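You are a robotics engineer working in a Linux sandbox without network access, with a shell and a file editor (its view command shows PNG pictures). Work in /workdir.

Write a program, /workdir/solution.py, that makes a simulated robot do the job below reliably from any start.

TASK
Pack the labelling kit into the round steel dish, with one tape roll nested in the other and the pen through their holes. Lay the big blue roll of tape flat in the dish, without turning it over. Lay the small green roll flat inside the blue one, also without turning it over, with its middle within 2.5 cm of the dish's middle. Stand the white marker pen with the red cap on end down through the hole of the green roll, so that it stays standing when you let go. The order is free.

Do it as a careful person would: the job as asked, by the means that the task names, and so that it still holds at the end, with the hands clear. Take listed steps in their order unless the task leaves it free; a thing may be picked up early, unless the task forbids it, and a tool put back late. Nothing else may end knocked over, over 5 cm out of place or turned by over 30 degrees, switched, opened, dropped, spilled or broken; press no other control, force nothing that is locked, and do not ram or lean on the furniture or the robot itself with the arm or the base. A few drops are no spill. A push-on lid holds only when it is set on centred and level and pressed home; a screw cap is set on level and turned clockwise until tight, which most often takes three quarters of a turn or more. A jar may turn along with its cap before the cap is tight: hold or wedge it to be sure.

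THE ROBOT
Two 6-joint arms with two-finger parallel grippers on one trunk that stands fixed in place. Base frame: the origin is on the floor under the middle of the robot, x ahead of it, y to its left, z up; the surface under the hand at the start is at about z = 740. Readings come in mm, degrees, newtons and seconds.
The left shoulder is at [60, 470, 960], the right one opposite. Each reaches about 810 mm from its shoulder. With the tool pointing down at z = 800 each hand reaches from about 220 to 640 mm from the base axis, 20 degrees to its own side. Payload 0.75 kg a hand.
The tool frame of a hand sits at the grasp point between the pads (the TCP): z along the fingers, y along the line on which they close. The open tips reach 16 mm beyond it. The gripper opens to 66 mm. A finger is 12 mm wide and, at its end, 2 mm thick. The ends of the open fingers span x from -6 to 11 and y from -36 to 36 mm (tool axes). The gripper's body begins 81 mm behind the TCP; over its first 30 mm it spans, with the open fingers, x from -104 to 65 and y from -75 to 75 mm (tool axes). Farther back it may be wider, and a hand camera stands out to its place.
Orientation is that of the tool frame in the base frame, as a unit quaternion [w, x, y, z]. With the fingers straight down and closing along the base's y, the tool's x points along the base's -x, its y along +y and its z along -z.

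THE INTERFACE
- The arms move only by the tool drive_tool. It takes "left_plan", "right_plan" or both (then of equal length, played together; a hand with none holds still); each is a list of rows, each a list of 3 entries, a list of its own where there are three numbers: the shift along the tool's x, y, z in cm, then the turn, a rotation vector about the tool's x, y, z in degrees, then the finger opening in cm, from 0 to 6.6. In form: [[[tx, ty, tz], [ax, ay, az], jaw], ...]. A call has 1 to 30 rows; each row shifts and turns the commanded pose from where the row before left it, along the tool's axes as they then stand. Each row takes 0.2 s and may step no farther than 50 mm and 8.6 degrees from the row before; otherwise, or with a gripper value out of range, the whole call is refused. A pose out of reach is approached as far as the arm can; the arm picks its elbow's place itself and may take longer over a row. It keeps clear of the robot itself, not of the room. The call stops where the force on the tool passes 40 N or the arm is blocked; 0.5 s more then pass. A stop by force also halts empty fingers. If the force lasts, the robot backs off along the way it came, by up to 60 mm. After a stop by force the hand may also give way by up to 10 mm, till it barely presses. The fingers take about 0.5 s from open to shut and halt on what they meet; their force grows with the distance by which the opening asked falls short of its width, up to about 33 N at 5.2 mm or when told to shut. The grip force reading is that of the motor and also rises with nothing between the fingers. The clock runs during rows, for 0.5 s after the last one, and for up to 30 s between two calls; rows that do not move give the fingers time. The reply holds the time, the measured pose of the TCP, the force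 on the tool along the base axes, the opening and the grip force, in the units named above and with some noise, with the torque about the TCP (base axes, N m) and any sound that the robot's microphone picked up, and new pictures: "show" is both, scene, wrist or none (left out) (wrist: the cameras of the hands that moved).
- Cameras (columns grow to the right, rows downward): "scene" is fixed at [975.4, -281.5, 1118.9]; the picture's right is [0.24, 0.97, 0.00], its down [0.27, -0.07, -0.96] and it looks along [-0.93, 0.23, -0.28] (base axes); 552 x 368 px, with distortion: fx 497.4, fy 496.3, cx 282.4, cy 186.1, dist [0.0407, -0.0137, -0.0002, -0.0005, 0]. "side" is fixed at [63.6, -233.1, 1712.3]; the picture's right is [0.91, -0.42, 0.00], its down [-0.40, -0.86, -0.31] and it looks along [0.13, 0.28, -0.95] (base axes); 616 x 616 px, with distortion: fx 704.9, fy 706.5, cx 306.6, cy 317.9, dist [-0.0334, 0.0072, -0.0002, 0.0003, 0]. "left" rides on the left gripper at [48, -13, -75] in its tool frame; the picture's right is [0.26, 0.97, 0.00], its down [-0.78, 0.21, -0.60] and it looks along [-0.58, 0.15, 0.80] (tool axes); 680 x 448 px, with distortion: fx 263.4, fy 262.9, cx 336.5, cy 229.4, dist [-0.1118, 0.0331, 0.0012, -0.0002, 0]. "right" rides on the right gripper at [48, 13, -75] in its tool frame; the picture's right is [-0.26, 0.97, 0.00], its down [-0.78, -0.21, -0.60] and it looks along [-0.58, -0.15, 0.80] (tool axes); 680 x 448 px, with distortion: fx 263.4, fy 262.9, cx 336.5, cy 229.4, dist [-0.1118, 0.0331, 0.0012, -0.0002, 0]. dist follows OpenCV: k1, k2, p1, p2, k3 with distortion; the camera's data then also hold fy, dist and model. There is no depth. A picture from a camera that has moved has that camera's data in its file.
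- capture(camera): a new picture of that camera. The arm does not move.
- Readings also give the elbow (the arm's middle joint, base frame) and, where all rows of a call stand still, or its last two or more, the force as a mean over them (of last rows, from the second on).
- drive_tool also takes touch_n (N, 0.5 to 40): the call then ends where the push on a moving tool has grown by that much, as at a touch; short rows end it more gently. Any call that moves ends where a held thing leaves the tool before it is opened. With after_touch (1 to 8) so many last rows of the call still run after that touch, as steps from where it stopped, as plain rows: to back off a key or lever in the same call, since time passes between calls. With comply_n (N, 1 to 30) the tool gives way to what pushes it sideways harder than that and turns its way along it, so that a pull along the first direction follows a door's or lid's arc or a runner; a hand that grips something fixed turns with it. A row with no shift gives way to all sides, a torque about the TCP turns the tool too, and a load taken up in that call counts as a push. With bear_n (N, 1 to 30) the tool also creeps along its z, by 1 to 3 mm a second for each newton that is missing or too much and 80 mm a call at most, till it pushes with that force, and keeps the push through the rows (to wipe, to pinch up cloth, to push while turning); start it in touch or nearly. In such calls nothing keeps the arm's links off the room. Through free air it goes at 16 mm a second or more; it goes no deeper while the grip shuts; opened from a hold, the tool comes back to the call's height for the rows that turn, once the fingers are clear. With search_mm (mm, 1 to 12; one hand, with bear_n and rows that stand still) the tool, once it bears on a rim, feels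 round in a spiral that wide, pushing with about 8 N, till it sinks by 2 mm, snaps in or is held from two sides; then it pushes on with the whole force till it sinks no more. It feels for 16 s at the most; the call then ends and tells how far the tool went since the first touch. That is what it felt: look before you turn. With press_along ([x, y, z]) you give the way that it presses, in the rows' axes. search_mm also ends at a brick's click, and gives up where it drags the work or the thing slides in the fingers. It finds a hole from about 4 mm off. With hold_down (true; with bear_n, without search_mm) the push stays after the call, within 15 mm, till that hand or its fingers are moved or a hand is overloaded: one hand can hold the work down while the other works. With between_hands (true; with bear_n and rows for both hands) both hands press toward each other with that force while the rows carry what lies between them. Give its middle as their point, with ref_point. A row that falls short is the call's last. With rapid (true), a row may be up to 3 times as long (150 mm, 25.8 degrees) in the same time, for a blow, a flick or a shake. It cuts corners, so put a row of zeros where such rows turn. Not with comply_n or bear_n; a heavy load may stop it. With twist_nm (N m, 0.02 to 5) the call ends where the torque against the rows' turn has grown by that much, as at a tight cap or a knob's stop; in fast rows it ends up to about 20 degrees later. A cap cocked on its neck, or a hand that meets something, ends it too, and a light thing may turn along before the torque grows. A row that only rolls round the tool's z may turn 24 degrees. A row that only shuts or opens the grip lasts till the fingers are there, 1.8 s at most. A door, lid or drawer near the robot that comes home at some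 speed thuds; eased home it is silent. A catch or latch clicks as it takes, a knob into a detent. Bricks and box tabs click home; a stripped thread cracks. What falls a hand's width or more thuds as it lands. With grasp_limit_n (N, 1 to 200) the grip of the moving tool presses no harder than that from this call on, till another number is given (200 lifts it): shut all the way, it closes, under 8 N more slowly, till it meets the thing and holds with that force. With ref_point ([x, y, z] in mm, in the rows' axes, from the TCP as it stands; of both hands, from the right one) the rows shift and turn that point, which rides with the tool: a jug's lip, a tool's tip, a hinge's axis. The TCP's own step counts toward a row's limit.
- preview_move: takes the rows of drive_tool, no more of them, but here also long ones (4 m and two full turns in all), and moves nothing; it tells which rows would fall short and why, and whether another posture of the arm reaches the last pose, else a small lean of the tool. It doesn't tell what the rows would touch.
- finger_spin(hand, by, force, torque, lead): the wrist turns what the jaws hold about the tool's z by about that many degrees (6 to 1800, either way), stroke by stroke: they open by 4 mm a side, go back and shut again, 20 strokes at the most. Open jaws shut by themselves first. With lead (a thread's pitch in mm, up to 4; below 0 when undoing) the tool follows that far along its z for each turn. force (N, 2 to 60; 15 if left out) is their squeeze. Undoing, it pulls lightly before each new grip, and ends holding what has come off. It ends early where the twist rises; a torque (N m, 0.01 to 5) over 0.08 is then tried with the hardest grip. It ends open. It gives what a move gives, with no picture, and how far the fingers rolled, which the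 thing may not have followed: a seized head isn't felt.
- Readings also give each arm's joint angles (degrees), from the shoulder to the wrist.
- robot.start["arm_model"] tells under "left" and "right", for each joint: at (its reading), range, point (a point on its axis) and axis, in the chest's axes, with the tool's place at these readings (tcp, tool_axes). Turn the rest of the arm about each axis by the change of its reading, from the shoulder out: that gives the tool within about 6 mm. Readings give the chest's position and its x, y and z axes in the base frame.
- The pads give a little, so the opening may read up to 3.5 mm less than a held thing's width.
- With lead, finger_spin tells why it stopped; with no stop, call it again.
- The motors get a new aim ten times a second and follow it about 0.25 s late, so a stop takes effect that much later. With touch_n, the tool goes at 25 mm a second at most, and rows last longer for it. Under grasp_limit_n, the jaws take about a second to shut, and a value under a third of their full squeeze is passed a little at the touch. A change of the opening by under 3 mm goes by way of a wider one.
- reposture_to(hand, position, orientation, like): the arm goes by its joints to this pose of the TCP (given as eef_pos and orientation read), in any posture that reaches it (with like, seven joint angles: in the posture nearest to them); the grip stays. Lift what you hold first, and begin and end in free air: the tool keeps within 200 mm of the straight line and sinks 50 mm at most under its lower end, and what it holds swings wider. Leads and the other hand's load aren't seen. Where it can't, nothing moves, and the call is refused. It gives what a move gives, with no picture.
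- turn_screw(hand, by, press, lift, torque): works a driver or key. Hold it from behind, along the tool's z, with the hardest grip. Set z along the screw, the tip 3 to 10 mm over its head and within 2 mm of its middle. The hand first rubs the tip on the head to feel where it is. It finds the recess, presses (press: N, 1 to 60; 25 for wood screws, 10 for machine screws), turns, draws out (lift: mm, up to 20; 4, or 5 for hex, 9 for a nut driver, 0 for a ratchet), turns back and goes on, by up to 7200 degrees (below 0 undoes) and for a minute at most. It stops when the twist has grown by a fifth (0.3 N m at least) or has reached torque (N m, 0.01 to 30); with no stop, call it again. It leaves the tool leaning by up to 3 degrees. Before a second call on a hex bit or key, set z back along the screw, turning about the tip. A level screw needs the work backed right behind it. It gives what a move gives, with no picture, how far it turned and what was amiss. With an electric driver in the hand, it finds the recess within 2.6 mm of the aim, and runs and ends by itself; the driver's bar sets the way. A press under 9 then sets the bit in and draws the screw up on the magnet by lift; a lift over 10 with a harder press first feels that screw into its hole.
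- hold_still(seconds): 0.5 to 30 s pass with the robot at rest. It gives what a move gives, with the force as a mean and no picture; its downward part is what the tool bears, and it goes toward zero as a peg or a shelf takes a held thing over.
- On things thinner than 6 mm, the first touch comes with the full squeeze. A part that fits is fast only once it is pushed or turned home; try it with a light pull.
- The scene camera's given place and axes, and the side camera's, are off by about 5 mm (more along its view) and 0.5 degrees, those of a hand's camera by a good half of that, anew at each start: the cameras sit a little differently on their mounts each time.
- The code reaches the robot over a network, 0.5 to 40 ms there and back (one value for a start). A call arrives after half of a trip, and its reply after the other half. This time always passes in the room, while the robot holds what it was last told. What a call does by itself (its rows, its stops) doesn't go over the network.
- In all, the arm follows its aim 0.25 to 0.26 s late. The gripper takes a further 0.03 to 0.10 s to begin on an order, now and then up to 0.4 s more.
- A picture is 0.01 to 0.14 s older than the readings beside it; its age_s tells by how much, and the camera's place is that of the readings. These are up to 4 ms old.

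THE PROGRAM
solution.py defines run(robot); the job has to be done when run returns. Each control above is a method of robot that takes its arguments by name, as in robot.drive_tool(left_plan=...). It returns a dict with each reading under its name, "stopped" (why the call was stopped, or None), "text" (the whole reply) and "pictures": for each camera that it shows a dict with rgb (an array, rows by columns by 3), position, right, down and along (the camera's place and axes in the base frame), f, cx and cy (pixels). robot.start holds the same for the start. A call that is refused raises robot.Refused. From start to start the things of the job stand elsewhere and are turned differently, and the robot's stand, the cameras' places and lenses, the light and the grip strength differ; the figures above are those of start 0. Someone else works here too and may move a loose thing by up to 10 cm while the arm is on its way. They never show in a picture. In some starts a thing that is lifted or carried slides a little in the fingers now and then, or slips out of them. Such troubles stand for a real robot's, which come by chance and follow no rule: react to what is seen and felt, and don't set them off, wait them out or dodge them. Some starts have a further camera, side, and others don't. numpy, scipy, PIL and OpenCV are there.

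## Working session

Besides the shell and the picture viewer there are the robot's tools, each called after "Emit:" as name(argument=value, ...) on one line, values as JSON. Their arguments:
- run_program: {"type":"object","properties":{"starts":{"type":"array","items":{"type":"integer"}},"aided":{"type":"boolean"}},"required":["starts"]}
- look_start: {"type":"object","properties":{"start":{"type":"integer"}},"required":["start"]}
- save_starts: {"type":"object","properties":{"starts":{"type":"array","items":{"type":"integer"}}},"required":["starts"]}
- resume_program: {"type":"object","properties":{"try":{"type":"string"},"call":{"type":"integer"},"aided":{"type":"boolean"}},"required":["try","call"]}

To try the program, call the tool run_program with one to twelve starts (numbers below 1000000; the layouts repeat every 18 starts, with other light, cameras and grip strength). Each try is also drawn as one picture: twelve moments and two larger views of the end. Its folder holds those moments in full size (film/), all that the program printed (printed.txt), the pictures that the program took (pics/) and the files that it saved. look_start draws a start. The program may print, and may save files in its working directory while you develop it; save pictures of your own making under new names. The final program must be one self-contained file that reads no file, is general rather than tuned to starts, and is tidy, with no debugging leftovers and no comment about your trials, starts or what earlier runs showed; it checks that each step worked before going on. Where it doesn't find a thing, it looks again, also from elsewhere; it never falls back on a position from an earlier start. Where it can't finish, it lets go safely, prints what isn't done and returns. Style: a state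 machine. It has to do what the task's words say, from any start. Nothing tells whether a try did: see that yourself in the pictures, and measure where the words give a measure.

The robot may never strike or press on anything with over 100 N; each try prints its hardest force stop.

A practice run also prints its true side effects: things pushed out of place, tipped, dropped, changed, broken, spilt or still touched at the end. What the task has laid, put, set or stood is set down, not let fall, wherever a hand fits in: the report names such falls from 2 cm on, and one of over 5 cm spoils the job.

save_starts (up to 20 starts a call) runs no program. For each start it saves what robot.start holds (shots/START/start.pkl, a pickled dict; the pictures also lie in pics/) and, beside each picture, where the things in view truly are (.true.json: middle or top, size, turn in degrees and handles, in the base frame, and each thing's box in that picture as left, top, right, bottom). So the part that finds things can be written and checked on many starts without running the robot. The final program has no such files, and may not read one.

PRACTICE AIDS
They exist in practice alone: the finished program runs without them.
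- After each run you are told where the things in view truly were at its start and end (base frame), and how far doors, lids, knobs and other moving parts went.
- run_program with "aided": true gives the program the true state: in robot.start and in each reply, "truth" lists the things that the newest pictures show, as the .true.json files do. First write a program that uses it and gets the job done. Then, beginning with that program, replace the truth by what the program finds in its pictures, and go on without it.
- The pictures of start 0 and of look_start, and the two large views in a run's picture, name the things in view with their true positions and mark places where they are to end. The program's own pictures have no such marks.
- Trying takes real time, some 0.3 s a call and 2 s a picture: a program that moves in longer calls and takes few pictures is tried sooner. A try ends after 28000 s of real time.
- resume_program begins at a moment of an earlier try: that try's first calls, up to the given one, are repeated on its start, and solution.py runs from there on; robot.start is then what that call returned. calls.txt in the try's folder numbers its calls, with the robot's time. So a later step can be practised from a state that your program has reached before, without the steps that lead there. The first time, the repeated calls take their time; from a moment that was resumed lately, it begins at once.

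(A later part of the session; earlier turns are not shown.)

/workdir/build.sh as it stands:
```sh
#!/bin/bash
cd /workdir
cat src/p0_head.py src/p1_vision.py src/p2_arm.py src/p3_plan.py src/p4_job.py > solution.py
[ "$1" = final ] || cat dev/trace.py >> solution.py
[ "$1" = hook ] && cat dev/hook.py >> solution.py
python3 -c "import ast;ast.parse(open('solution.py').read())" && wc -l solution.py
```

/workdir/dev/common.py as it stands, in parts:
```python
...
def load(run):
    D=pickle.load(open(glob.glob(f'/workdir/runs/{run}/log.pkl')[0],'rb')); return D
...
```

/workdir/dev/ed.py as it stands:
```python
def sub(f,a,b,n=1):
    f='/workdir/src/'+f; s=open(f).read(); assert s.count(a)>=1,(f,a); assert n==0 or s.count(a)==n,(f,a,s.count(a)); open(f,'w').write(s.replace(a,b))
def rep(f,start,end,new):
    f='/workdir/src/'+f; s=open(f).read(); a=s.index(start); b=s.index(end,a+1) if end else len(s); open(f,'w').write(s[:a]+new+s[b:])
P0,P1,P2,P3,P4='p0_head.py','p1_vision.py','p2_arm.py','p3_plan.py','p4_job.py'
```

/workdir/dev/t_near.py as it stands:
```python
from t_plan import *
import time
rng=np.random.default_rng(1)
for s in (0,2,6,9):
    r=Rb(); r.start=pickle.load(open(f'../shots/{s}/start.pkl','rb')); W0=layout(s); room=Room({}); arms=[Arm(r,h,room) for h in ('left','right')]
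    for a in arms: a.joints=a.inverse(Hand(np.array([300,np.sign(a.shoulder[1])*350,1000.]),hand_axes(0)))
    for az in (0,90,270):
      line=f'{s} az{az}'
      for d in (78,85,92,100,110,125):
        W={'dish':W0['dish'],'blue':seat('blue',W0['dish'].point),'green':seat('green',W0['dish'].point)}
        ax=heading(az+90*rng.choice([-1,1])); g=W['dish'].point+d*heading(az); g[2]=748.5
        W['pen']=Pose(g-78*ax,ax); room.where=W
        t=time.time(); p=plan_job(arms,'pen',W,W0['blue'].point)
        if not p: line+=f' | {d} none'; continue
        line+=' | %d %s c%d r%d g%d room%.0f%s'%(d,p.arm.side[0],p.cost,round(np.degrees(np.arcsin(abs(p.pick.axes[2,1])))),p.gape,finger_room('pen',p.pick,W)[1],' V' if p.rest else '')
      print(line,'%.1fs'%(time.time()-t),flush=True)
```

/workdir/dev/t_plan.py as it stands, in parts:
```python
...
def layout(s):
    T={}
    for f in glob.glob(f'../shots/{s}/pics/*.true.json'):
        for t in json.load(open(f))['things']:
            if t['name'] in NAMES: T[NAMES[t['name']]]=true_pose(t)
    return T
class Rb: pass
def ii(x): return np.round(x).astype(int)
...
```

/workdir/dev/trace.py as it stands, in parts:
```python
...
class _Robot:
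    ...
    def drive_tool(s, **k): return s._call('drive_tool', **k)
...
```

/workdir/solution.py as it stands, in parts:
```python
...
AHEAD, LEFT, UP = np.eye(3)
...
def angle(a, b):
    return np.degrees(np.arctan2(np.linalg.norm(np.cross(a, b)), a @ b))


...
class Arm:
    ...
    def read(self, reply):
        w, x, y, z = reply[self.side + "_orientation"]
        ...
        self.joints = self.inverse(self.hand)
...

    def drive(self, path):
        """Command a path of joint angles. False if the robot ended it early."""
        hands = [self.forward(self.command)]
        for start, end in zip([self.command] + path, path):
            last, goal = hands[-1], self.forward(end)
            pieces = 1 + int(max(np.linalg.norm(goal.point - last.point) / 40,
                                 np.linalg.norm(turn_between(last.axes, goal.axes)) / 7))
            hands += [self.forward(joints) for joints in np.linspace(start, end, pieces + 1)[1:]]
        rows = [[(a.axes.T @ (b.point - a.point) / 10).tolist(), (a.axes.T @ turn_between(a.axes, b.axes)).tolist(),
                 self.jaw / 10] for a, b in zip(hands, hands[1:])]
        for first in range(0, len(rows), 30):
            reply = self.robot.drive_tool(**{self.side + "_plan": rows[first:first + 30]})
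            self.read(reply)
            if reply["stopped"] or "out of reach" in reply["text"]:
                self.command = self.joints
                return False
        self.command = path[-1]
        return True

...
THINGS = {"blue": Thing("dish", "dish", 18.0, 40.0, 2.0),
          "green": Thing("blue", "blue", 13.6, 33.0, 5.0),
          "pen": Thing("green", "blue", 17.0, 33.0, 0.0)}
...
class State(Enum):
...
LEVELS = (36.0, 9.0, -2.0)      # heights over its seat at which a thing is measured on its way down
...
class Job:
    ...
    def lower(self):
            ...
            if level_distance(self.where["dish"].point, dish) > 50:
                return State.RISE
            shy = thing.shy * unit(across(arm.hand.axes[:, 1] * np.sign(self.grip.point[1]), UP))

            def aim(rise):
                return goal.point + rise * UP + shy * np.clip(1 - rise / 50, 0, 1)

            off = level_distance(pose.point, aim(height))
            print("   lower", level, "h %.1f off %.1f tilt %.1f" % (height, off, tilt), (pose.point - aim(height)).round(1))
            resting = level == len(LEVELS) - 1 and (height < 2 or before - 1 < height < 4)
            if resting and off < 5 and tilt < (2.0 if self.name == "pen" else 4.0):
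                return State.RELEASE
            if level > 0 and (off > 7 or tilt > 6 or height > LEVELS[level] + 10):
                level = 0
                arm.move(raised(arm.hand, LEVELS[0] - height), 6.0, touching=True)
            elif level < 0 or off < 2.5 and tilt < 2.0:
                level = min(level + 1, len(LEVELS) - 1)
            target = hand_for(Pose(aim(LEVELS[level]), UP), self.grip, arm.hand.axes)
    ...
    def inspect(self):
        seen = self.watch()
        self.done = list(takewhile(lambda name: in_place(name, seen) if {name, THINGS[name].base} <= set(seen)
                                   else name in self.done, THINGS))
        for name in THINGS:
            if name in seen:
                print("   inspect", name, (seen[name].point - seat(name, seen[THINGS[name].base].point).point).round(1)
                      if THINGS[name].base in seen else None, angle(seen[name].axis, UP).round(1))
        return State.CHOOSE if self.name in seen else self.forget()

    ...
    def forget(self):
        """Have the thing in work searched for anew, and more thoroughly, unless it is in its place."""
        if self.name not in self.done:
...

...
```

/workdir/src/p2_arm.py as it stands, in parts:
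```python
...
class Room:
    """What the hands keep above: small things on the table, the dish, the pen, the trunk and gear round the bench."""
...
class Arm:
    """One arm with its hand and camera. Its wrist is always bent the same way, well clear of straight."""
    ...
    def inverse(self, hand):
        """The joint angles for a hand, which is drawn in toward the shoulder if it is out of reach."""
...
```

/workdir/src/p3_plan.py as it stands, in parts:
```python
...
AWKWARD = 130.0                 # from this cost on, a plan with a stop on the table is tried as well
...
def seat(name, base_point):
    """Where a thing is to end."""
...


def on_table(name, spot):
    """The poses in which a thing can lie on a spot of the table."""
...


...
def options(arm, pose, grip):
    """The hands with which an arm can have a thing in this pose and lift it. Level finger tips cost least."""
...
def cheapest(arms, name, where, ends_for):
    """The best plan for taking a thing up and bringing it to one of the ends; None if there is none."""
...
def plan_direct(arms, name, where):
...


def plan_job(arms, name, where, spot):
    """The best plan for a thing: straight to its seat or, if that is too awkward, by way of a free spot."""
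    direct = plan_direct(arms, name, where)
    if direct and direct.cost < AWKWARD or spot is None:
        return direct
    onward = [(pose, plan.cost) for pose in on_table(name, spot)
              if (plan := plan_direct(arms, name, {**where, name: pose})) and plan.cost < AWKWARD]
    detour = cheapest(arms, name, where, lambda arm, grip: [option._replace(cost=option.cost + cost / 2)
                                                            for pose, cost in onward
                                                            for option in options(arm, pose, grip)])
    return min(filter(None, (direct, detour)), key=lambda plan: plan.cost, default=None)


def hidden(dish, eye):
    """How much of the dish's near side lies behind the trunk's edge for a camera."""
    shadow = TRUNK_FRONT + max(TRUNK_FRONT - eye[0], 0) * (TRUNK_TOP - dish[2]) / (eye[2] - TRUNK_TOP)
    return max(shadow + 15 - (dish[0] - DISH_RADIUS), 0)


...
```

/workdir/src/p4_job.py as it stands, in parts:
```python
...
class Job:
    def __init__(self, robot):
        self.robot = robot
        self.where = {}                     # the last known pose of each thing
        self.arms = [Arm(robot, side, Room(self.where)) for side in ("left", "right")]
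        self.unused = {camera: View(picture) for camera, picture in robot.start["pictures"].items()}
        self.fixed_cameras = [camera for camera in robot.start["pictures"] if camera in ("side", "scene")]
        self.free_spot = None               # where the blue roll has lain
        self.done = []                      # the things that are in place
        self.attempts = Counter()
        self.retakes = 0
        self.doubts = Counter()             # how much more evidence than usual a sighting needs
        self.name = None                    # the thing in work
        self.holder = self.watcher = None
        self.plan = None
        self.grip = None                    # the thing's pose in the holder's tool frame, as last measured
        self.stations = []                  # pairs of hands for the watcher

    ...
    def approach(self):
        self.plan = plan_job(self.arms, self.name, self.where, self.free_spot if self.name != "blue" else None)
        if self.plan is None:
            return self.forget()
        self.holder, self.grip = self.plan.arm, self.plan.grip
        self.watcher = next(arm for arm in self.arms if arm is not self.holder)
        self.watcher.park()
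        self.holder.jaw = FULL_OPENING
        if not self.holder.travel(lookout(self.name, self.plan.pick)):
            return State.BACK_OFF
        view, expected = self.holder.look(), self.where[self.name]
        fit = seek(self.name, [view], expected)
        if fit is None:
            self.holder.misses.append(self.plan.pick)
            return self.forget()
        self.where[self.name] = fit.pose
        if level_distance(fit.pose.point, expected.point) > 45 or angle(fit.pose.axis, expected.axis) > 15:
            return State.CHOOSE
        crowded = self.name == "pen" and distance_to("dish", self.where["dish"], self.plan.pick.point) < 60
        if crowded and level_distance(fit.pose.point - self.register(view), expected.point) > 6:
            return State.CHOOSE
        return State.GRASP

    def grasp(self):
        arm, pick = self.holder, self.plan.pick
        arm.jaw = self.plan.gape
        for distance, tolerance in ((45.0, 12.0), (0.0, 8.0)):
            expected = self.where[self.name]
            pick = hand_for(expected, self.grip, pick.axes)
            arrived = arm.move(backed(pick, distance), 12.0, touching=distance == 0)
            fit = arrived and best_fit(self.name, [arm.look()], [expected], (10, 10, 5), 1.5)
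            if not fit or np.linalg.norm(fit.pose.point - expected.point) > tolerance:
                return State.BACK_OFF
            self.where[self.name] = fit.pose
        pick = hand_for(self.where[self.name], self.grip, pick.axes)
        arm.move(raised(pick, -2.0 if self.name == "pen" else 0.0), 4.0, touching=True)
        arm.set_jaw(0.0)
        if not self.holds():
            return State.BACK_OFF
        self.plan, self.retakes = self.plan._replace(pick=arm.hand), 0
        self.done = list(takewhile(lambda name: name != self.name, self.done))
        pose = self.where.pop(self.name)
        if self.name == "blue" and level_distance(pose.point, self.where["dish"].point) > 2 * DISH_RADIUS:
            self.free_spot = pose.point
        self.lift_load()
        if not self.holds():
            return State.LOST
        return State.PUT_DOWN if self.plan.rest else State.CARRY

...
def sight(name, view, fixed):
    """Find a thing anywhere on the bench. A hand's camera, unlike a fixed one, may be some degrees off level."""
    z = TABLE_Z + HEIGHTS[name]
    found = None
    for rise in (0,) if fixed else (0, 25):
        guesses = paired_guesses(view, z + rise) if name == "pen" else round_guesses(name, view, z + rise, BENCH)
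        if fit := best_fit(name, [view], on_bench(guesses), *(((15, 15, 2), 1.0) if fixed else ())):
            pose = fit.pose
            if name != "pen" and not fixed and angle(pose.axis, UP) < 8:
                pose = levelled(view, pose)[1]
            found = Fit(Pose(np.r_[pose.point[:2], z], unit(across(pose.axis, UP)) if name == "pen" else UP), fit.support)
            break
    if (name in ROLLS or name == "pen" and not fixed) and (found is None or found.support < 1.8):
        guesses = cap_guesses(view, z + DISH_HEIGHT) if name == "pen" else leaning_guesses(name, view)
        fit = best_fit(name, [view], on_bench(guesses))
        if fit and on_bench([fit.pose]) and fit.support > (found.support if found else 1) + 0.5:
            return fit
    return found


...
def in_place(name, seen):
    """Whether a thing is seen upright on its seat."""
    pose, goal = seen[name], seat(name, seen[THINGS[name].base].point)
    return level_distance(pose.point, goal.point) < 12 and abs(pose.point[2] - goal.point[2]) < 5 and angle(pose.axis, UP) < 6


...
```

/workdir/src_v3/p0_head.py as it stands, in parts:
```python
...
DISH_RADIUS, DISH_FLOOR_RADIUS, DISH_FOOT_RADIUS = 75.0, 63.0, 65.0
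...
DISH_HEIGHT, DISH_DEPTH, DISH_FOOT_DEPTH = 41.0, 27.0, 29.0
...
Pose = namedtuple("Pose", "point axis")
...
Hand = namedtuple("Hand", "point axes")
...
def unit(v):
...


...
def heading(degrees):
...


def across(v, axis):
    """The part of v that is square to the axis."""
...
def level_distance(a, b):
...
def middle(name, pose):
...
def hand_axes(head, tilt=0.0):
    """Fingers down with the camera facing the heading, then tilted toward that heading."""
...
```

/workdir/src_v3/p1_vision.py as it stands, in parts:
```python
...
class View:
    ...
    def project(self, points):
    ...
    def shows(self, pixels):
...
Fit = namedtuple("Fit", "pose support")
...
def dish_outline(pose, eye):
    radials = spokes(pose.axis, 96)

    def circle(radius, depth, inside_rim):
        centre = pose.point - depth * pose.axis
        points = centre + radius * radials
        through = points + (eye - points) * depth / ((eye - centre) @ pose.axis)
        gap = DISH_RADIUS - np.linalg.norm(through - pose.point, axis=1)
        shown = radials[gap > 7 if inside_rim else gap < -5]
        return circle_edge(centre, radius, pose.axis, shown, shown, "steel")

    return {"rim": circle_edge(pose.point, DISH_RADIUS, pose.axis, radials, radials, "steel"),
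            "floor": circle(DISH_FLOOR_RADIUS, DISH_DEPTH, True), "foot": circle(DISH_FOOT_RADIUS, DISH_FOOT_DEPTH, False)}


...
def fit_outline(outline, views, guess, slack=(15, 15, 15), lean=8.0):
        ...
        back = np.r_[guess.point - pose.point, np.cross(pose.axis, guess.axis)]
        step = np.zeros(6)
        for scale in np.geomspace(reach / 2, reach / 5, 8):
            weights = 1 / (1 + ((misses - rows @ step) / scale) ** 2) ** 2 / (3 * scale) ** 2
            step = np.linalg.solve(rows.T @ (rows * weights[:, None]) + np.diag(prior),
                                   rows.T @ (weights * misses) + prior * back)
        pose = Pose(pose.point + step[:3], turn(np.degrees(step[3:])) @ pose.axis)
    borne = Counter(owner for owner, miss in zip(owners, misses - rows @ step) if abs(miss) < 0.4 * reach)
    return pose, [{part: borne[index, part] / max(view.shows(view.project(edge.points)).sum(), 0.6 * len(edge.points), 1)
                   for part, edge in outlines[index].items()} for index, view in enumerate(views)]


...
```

```bash
cd /workdir; sed -n '/HOOK topple/,$p' runs/016_start27/trace.txt | grep -v "^  mv\|pic call" | cut -c1-250 | head -60
```

```text
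  !! HOOK topple [0.2 0.  1. ]
RELEASE pen call 113 t 232.0
INSPECT pen call 118 t 245.1
    fit blue 1 [356.3 -70.6 785.9] [ 1.9 -2.4 57.2] s3.3
    fit blue 1 [347.  -65.5 787.8] [ 1.9 -2.2 57.2] s3.3
    fit dish 2 [347.1 -64.9 789.7] [ 2.  -2.3 57.2] s2.3
    fit pen 2 [ 414.4 -133.1  781.1] [ 45.6  32.8 -11.5] s1.3
    fit green 2 [348.4 -62.  781.2] [ 1.9 -2.3 57.2] s3.3
    MEAS {'dish': [-0.6, 0.2, -0.4], 'pen': [-2.1, -9.1, 1.2], 'green': [-0.1, -0.2, 0.1]} {'blue': (np.float64(0.0), 0), 'dish': (np.float64(0.0), 0), 'pen': (np.float64(101.3), 21), 'green': (np.float64(0.0), 0)}
   inspect blue [ 4.6 -3.2  0. ] 0.0
   inspect green [-3.1  5.8  0.1] 0.0
   inspect pen [ 65.9 -71.   24. ] 101.3
CHOOSE pen call 121 t 248.9
SEARCH pen call 121 t 248.9
  where {'dish': (array([347., -65., 782.]), array([0., 0., 1.])), 'blue': (array([352., -68., 779.]), array([ 0., -0.,  1.])), 'green': (array([349., -62., 773.]), array([-0., -0.,  1.])), 'pen': (array([ 414., -133.,  778.]), array([ 0.8,  0.6, -0.
APPROACH pen call 121 t 248.9
CHOOSE pen call 121 t 248.9
SEARCH pen call 121 t 248.9
  where {'dish': (array([347., -65., 782.]), array([0., 0., 1.])), 'blue': (array([352., -68., 779.]), array([ 0., -0.,  1.])), 'green': (array([349., -62., 773.]), array([-0., -0.,  1.])), 'pen': (array([ 406., -144.,  748.]), array([0.8, 0.6, 0. ])
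APPROACH pen call 130 t 272.7
CHOOSE pen call 130 t 272.7
SEARCH pen call 130 t 272.7
  where {'dish': (array([347., -65., 782.]), array([0., 0., 1.])), 'blue': (array([352., -68., 779.]), array([ 0., -0.,  1.])), 'green': (array([349., -62., 773.]), array([-0., -0.,  1.])), 'pen': (array([ 401., -146.,  748.]), array([0.8, 0.6, 0. ])
APPROACH pen call 141 t 295.8
CHOOSE pen call 141 t 295.8
SEARCH pen call 141 t 295.8
  where {'dish': (array([347., -65., 782.]), array([0., 0., 1.])), 'blue': (array([352., -68., 779.]), array([ 0., -0.,  1.])), 'green': (array([349., -62., 773.]), array([-0., -0.,  1.])), 'pen': (array([ 405., -145.,  748.]), array([0.8, 0.6, 0. ])
APPROACH pen call 154 t 323.1
CHOOSE pen call 154 t 323.1
SEARCH pen call 154 t 323.1
  where {'dish': (array([347., -65., 782.]), array([0., 0., 1.])), 'blue': (array([352., -68., 779.]), array([ 0., -0.,  1.])), 'green': (array([349., -62., 773.]), array([-0., -0.,  1.])), 'pen': (array([ 409., -147.,  748.]), array([0.8, 0.6, 0. ])
APPROACH pen call 169 t 356.1
CHOOSE pen call 169 t 356.1
SEARCH pen call 169 t 356.1
  where {'dish': (array([347., -65., 782.]), array([0., 0., 1.])), 'blue': (array([352., -68., 779.]), array([ 0., -0.,  1.])), 'green': (array([349., -62., 773.]), array([-0., -0.,  1.])), 'pen': (array([ 409., -143.,  748.]), array([0.8, 0.6, 0. ])
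APPROACH pen call 188 t 395.8
CHOOSE pen call 188 t 395.8
SEARCH pen call 188 t 395.8
  where {'dish': (array([347., -65., 782.]), array([0., 0., 1.])), 'blue': (array([352., -68., 779.]), array([ 0., -0.,  1.])), 'green': (array([349., -62., 773.]), array([-0., -0.,  1.])), 'pen': (array([ 409., -143.,  748.]), array([0.8, 0.6, 0. ])
APPROACH pen call 207 t 436.6
CHOOSE pen call 207 t 436.6
SEARCH pen call 207 t 436.6
  where {'dish': (array([347., -65., 782.]), array([0., 0., 1.])), 'blue': (array([352., -68., 779.]), array([ 0., -0.,  1.])), 'green': (array([349., -62., 773.]), array([-0., -0.,  1.])), 'pen': (array([ 409., -143.,  748.]), array([0.8, 0.6, 0. ])
APPROACH pen call 230 t 485.1
CHOOSE pen call 230 t 485.1
SEARCH pen call 230 t 485.1
  where {'dish': (array([347., -65., 782.]), array([0., 0., 1.])), 'blue': (array([352., -68., 779.]), array([ 0., -0.,  1.])), 'green': (array([349., -62., 773.]), array([-0., -0.,  1.])), 'pen': (array([ 409., -142.,  748.]), array([0.8, 0.6, 0. ])
APPROACH pen call 257 t 538.9
CHOOSE pen call 257 t 538.9
SEARCH pen call 257 t 538.9
  where {'dish': (array([347., -65., 782.]), array([0., 0., 1.])), 'blue': (array([352., -68., 779.]), array([ 0., -0.,  1.])), 'green': (array([349., -62., 773.]), array([-0., -0.,  1.])), 'pen': (array([ 409., -141.,  748.]), array([0.8, 0.6, 0. ])
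APPROACH pen call 288 t 603.5
CHOOSE pen call 288 t 603.5
SEARCH pen call 288 t 603.5
  where {'dish': (array([347., -65., 782.]), array([0., 0., 1.])), 'blue': (array([352., -68., 779.]), array([ 0., -0.,  1.])), 'green': (array([349., -62., 773.]), array([-0., -0.,  1.])), 'pen': (array([ 409., -140.,  748.]), array([0.8, 0.6, 0. ])
APPROACH pen call 319 t 668.4
CHOOSE pen call 319 t 668.4
SEARCH pen call 319 t 668.4
  where {'dish': (array([347., -65., 782.]), array([0., 0., 1.])), 'blue': (array([352., -68., 779.]), array([ 0., -0.,  1.])), 'green': (array([349., -62., 773.]), array([-0., -0.,  1.])), 'pen': (array([ 409., -141.,  748.]), array([0.8, 0.6, 0. ])
APPROACH pen call 352 t 735.8
```

View /workdir/runs/016_start27/film.png

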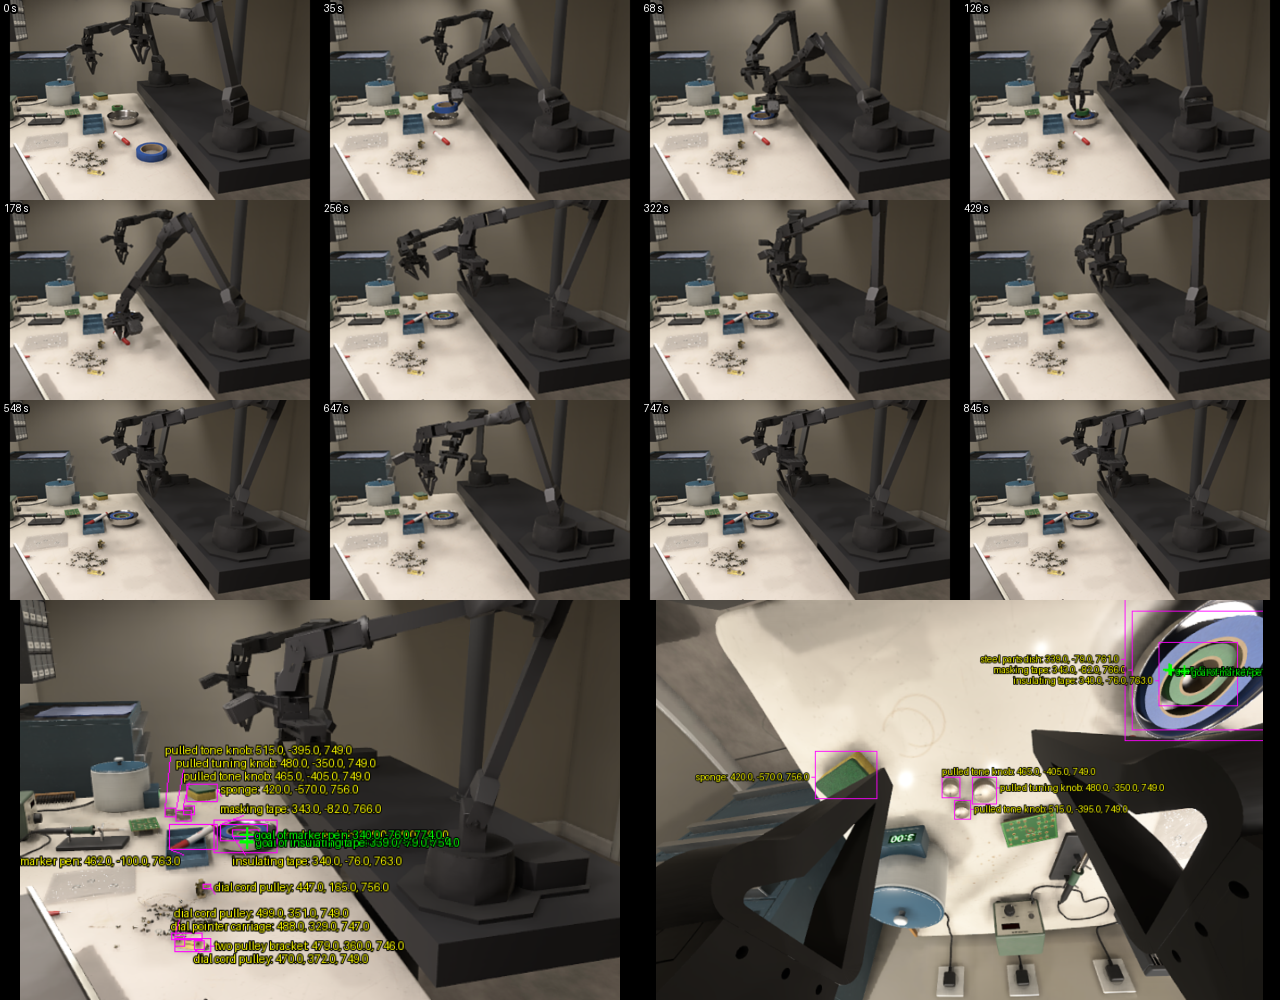

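```bash
cd /workdir/dev; cat > e22.py <<'EOF'
from ed import *
rep(P3,'def plan_job(','def hidden(','''def plan_detour(arms, name, where, spot):
    """The best plan for laying a thing on a spot so that it can go straight to its seat from there."""
    onward = [(pose, plan.cost) for pose in on_table(name, spot)
              if (plan := plan_direct(arms, name, {**where, name: pose})) and plan.cost < AWKWARD]
    return cheapest(arms, name, where, lambda arm, grip: [option._replace(cost=option.cost + cost / 2)
                                                          for pose, cost in onward
                                                          for option in options(arm, pose, grip)])


def plan_job(arms, name, where, spots):
    """The best plan for a thing: straight to its seat or, if that is awkward, by way of the first spot that serves."""
    direct = plan_direct(arms, name, where)
    if direct and direct.cost < AWKWARD:
        return direct
    detour = next(filter(None, (plan_detour(arms, name, where, spot) for spot in spots)), None)
    return min(filter(None, (direct, detour)), key=lambda plan: plan.cost, default=None)


''')
sub(P4,'''        self.free_spot = None               # where the blue roll has lain
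''','''        self.vacated = {}                   # the spot of the table from which each thing was first taken
''')
sub(P4,'''        self.plan = plan_job(self.arms, self.name, self.where, self.free_spot if self.name != "blue" else None)
''','''        spots = [self.vacated[name] for name in ("blue", "pen", "green") if name in self.vacated]
        self.plan = plan_job(self.arms, self.name, self.where, spots)
''')
sub(P4,'''        pose = self.where.pop(self.name)
        if self.name == "blue" and level_distance(pose.point, self.where["dish"].point) > 2 * DISH_RADIUS:
            self.free_spot = pose.point
''','''        spot = middle(self.name, self.where.pop(self.name))
        if level_distance(spot, self.where["dish"].point) > 2 * DISH_RADIUS:
            self.vacated.setdefault(self.name, spot)
''')
EOF
python3 e22.py; sed -i "s/W0\['blue'\].point)/[W0['blue'].point,middle('pen',W0['pen']),W0['green'].point])/" t_near.py t_mc.py
cat > t_any.py <<'EOF'
from t_plan import *
rng=np.random.default_rng(int(sys.argv[1])); bad=0; tot=0
for s in range(18):
    r=Rb(); r.start=pickle.load(open(f'../shots/{s}/start.pkl','rb')); W0=layout(s); room=Room({}); arms=[Arm(r,h,room) for h in ('left','right')]
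    for a in arms: a.joints=a.inverse(Hand(np.array([300,np.sign(a.shoulder[1])*350,1000.]),hand_axes(0)))
    spots=[p for p in (W0['blue'].point,middle('pen',W0['pen']),W0['green'].point) if level_distance(p,W0['dish'].point)>150]
    line=f'{s}'
    for k in range(4):
        W={'dish':W0['dish'],'blue':seat('blue',W0['dish'].point),'green':seat('green',W0['dish'].point)}
        while True:
            ax=heading(rng.uniform(0,360)); m=W['dish'].point+rng.uniform(100,200)*heading(rng.uniform(0,360)); m[2]=748.5
            pts=m+np.outer(np.linspace(-67,67,9),ax)
            if pts[:,0].min()>182 and level_distance(pts,W['dish'].point).min()>78: break
        W['pen']=Pose(m-67.5*ax,ax); room.where=W
        t=time.time(); p=plan_job(arms,'pen',W,spots); tot+=1
        if not p: line+=f' | none {ii(m[:2])} {ii(np.degrees(np.arctan2(ax[1],ax[0])))}'; bad+=1; continue
        line+=' | %s c%d%s'%(p.arm.side[0],p.cost,' V' if p.rest else '')
    print(line,flush=True)
print(bad,tot)
EOF
python3 t_any.py 1
```

```text
0 | r c75 | l c203 V | r c79 | r c139 V
1 | r c73 | r c80 | r c114 | r c82
2 | r c130 V | l c134 V | r c78 | r c84
3 | l c78 | l c72 | none [209  76] -111 | r c60
4 | l c123 | l c89 | r c98 | none [ 251 -206] -149
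5 | l c66 | l c85 V | r c78 | r c81
6 | none [601  37] -112 | l c144 | l c71 | l c119 V
7 | r c72 | r c105 | r c78 | l c90
8 | l c78 | r c70 | l c82 | l c95
9 | r c172 V | r c135 | r c221 | l c78
10 | l c69 | r c82 | r c97 | l c119 V
11 | l c113 | l c94 | l c258 V | l c99 V
12 | l c142 V | l c71 V | l c87 | l c70
13 | l c172 V | r c79 | l c79 | l c102 V
14 | r c65 | l c94 | r c100 V | r c307 V
15 | r c78 | l c97 | r c100 | r c85 V
16 | l c77 | l c80 | l c96 | l c82
17 | l c130 V | l c108 V | l c156 V | l c187 V
3 72
```

```bash
cd /workdir/dev; cat > e23.py <<'EOF'
from ed import *
sub(P4,'''            print("   lower", level, "h %.1f off %.1f tilt %.1f" % (height, off, tilt), (pose.point - aim(height)).round(1))
''','')
sub(P4,'''        for name in THINGS:
            if name in seen:
                print("   inspect", name, (seen[name].point - seat(name, seen[THINGS[name].base].point).point).round(1)
                      if THINGS[name].base in seen else None, angle(seen[name].axis, UP).round(1))
''','')
sub(P2,'''            reply = self.robot.drive_tool(**{self.side + "_plan": rows[first:first + 30]})
            self.read(reply)
''','''            try:
                reply = self.robot.drive_tool(**{self.side + "_plan": rows[first:first + 30]})
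            except self.robot.Refused:
                self.command = self.joints
                return False
            self.read(reply)
''')
EOF
python3 e23.py
cat > inject.py <<'EOF'
s=open('/workdir/solution.py').read()
a='            resting = level == len(LEVELS) - 1'
assert s.count(a)==1
s=s.replace(a,'''            print("   lower", level, "h %.1f off %.1f tilt %.1f" % (height, off, tilt), (pose.point - aim(height)).round(1))\n'''+a)
a='        return State.CHOOSE if self.name in seen else self.forget()'
assert s.count(a)==1
s=s.replace(a,'''        for name in THINGS:
            if name in seen:
                print("   inspect", name, (seen[name].point - seat(name, seen[THINGS[name].base].point).point).round(1)
                      if THINGS[name].base in seen else None, angle(seen[name].axis, UP).round(1))
'''+a)
open('/workdir/solution.py','w').write(s)
EOF
cd ..; sed -i 's#^\[ "\$1" = final \] || cat dev/trace.py >> solution.py#[ "$1" = final ] || { python3 dev/inject.py; cat dev/trace.py >> solution.py; }#' build.sh; ./build.sh final; awk 'length>120{print FILENAME":"FNR": "length}' src/*.py; python3 -m pyflakes solution.py 2>&1 | head; python3 - <<'EOF'
import ast,re
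s=open('/workdir/solution.py').read(); t=ast.parse(s)
names=set()
for n in ast.walk(t):
    if isinstance(n,(ast.FunctionDef,ast.ClassDef)): names.add(n.name)
for n in t.body:
    if isinstance(n,ast.Assign):
        for x in ast.walk(n.targets[0]):
            if isinstance(x,ast.Name): names.add(x.id)
    if isinstance(n,(ast.Import,ast.ImportFrom)):
        for a in n.names: names.add(a.asname or a.name)
print([n for n in names if len(re.findall(r'\b'+n+r'\b',s,flags=re.I))<2])
EOF
```

```text
1254 solution.py
src/p1_vision.py:99: 123
src/p1_vision.py:208: 121
src/p4_job.py:310: 122
src/p4_job.py:337: 126
python3.13: No module named pyflakes
[]
```

```bash
cd /workdir/dev; cat > e24.py <<'EOF'
from ed import *
sub(P1,'''            "floor": circle(DISH_FLOOR_RADIUS, DISH_DEPTH, True), "foot": circle(DISH_FOOT_RADIUS, DISH_FOOT_DEPTH, False)}''',
'''            "floor": circle(DISH_FLOOR_RADIUS, DISH_DEPTH, True),
            "foot": circle(DISH_FOOT_RADIUS, DISH_FOOT_DEPTH, False)}''')
sub(P1,'''    return pose, [{part: borne[index, part] / max(view.shows(view.project(edge.points)).sum(), 0.6 * len(edge.points), 1)
                   for part, edge in outlines[index].items()} for index, view in enumerate(views)]
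''','''
    def due(view, edge):
        return max(view.shows(view.project(edge.points)).sum(), 0.6 * len(edge.points), 1)

    return pose, [{part: borne[index, part] / due(view, edge) for part, edge in outlines[index].items()}
                  for index, view in enumerate(views)]
''')
sub(P4,'''            found = Fit(Pose(np.r_[pose.point[:2], z], unit(across(pose.axis, UP)) if name == "pen" else UP), fit.support)
''','''            axis = unit(across(pose.axis, UP)) if name == "pen" else UP
            found = Fit(Pose(np.r_[pose.point[:2], z], axis), fit.support)
''')
sub(P4,'''    return level_distance(pose.point, goal.point) < 12 and abs(pose.point[2] - goal.point[2]) < 5 and angle(pose.axis, UP) < 6
''','''    return (level_distance(pose.point, goal.point) < 12 and abs(pose.point[2] - goal.point[2]) < 5
            and angle(pose.axis, UP) < 6)
''')
EOF
python3 e24.py; cd ..; ./build.sh; awk 'length>120{print FILENAME":"FNR": "length}' src/*.py
```

```text
1334 solution.py
```

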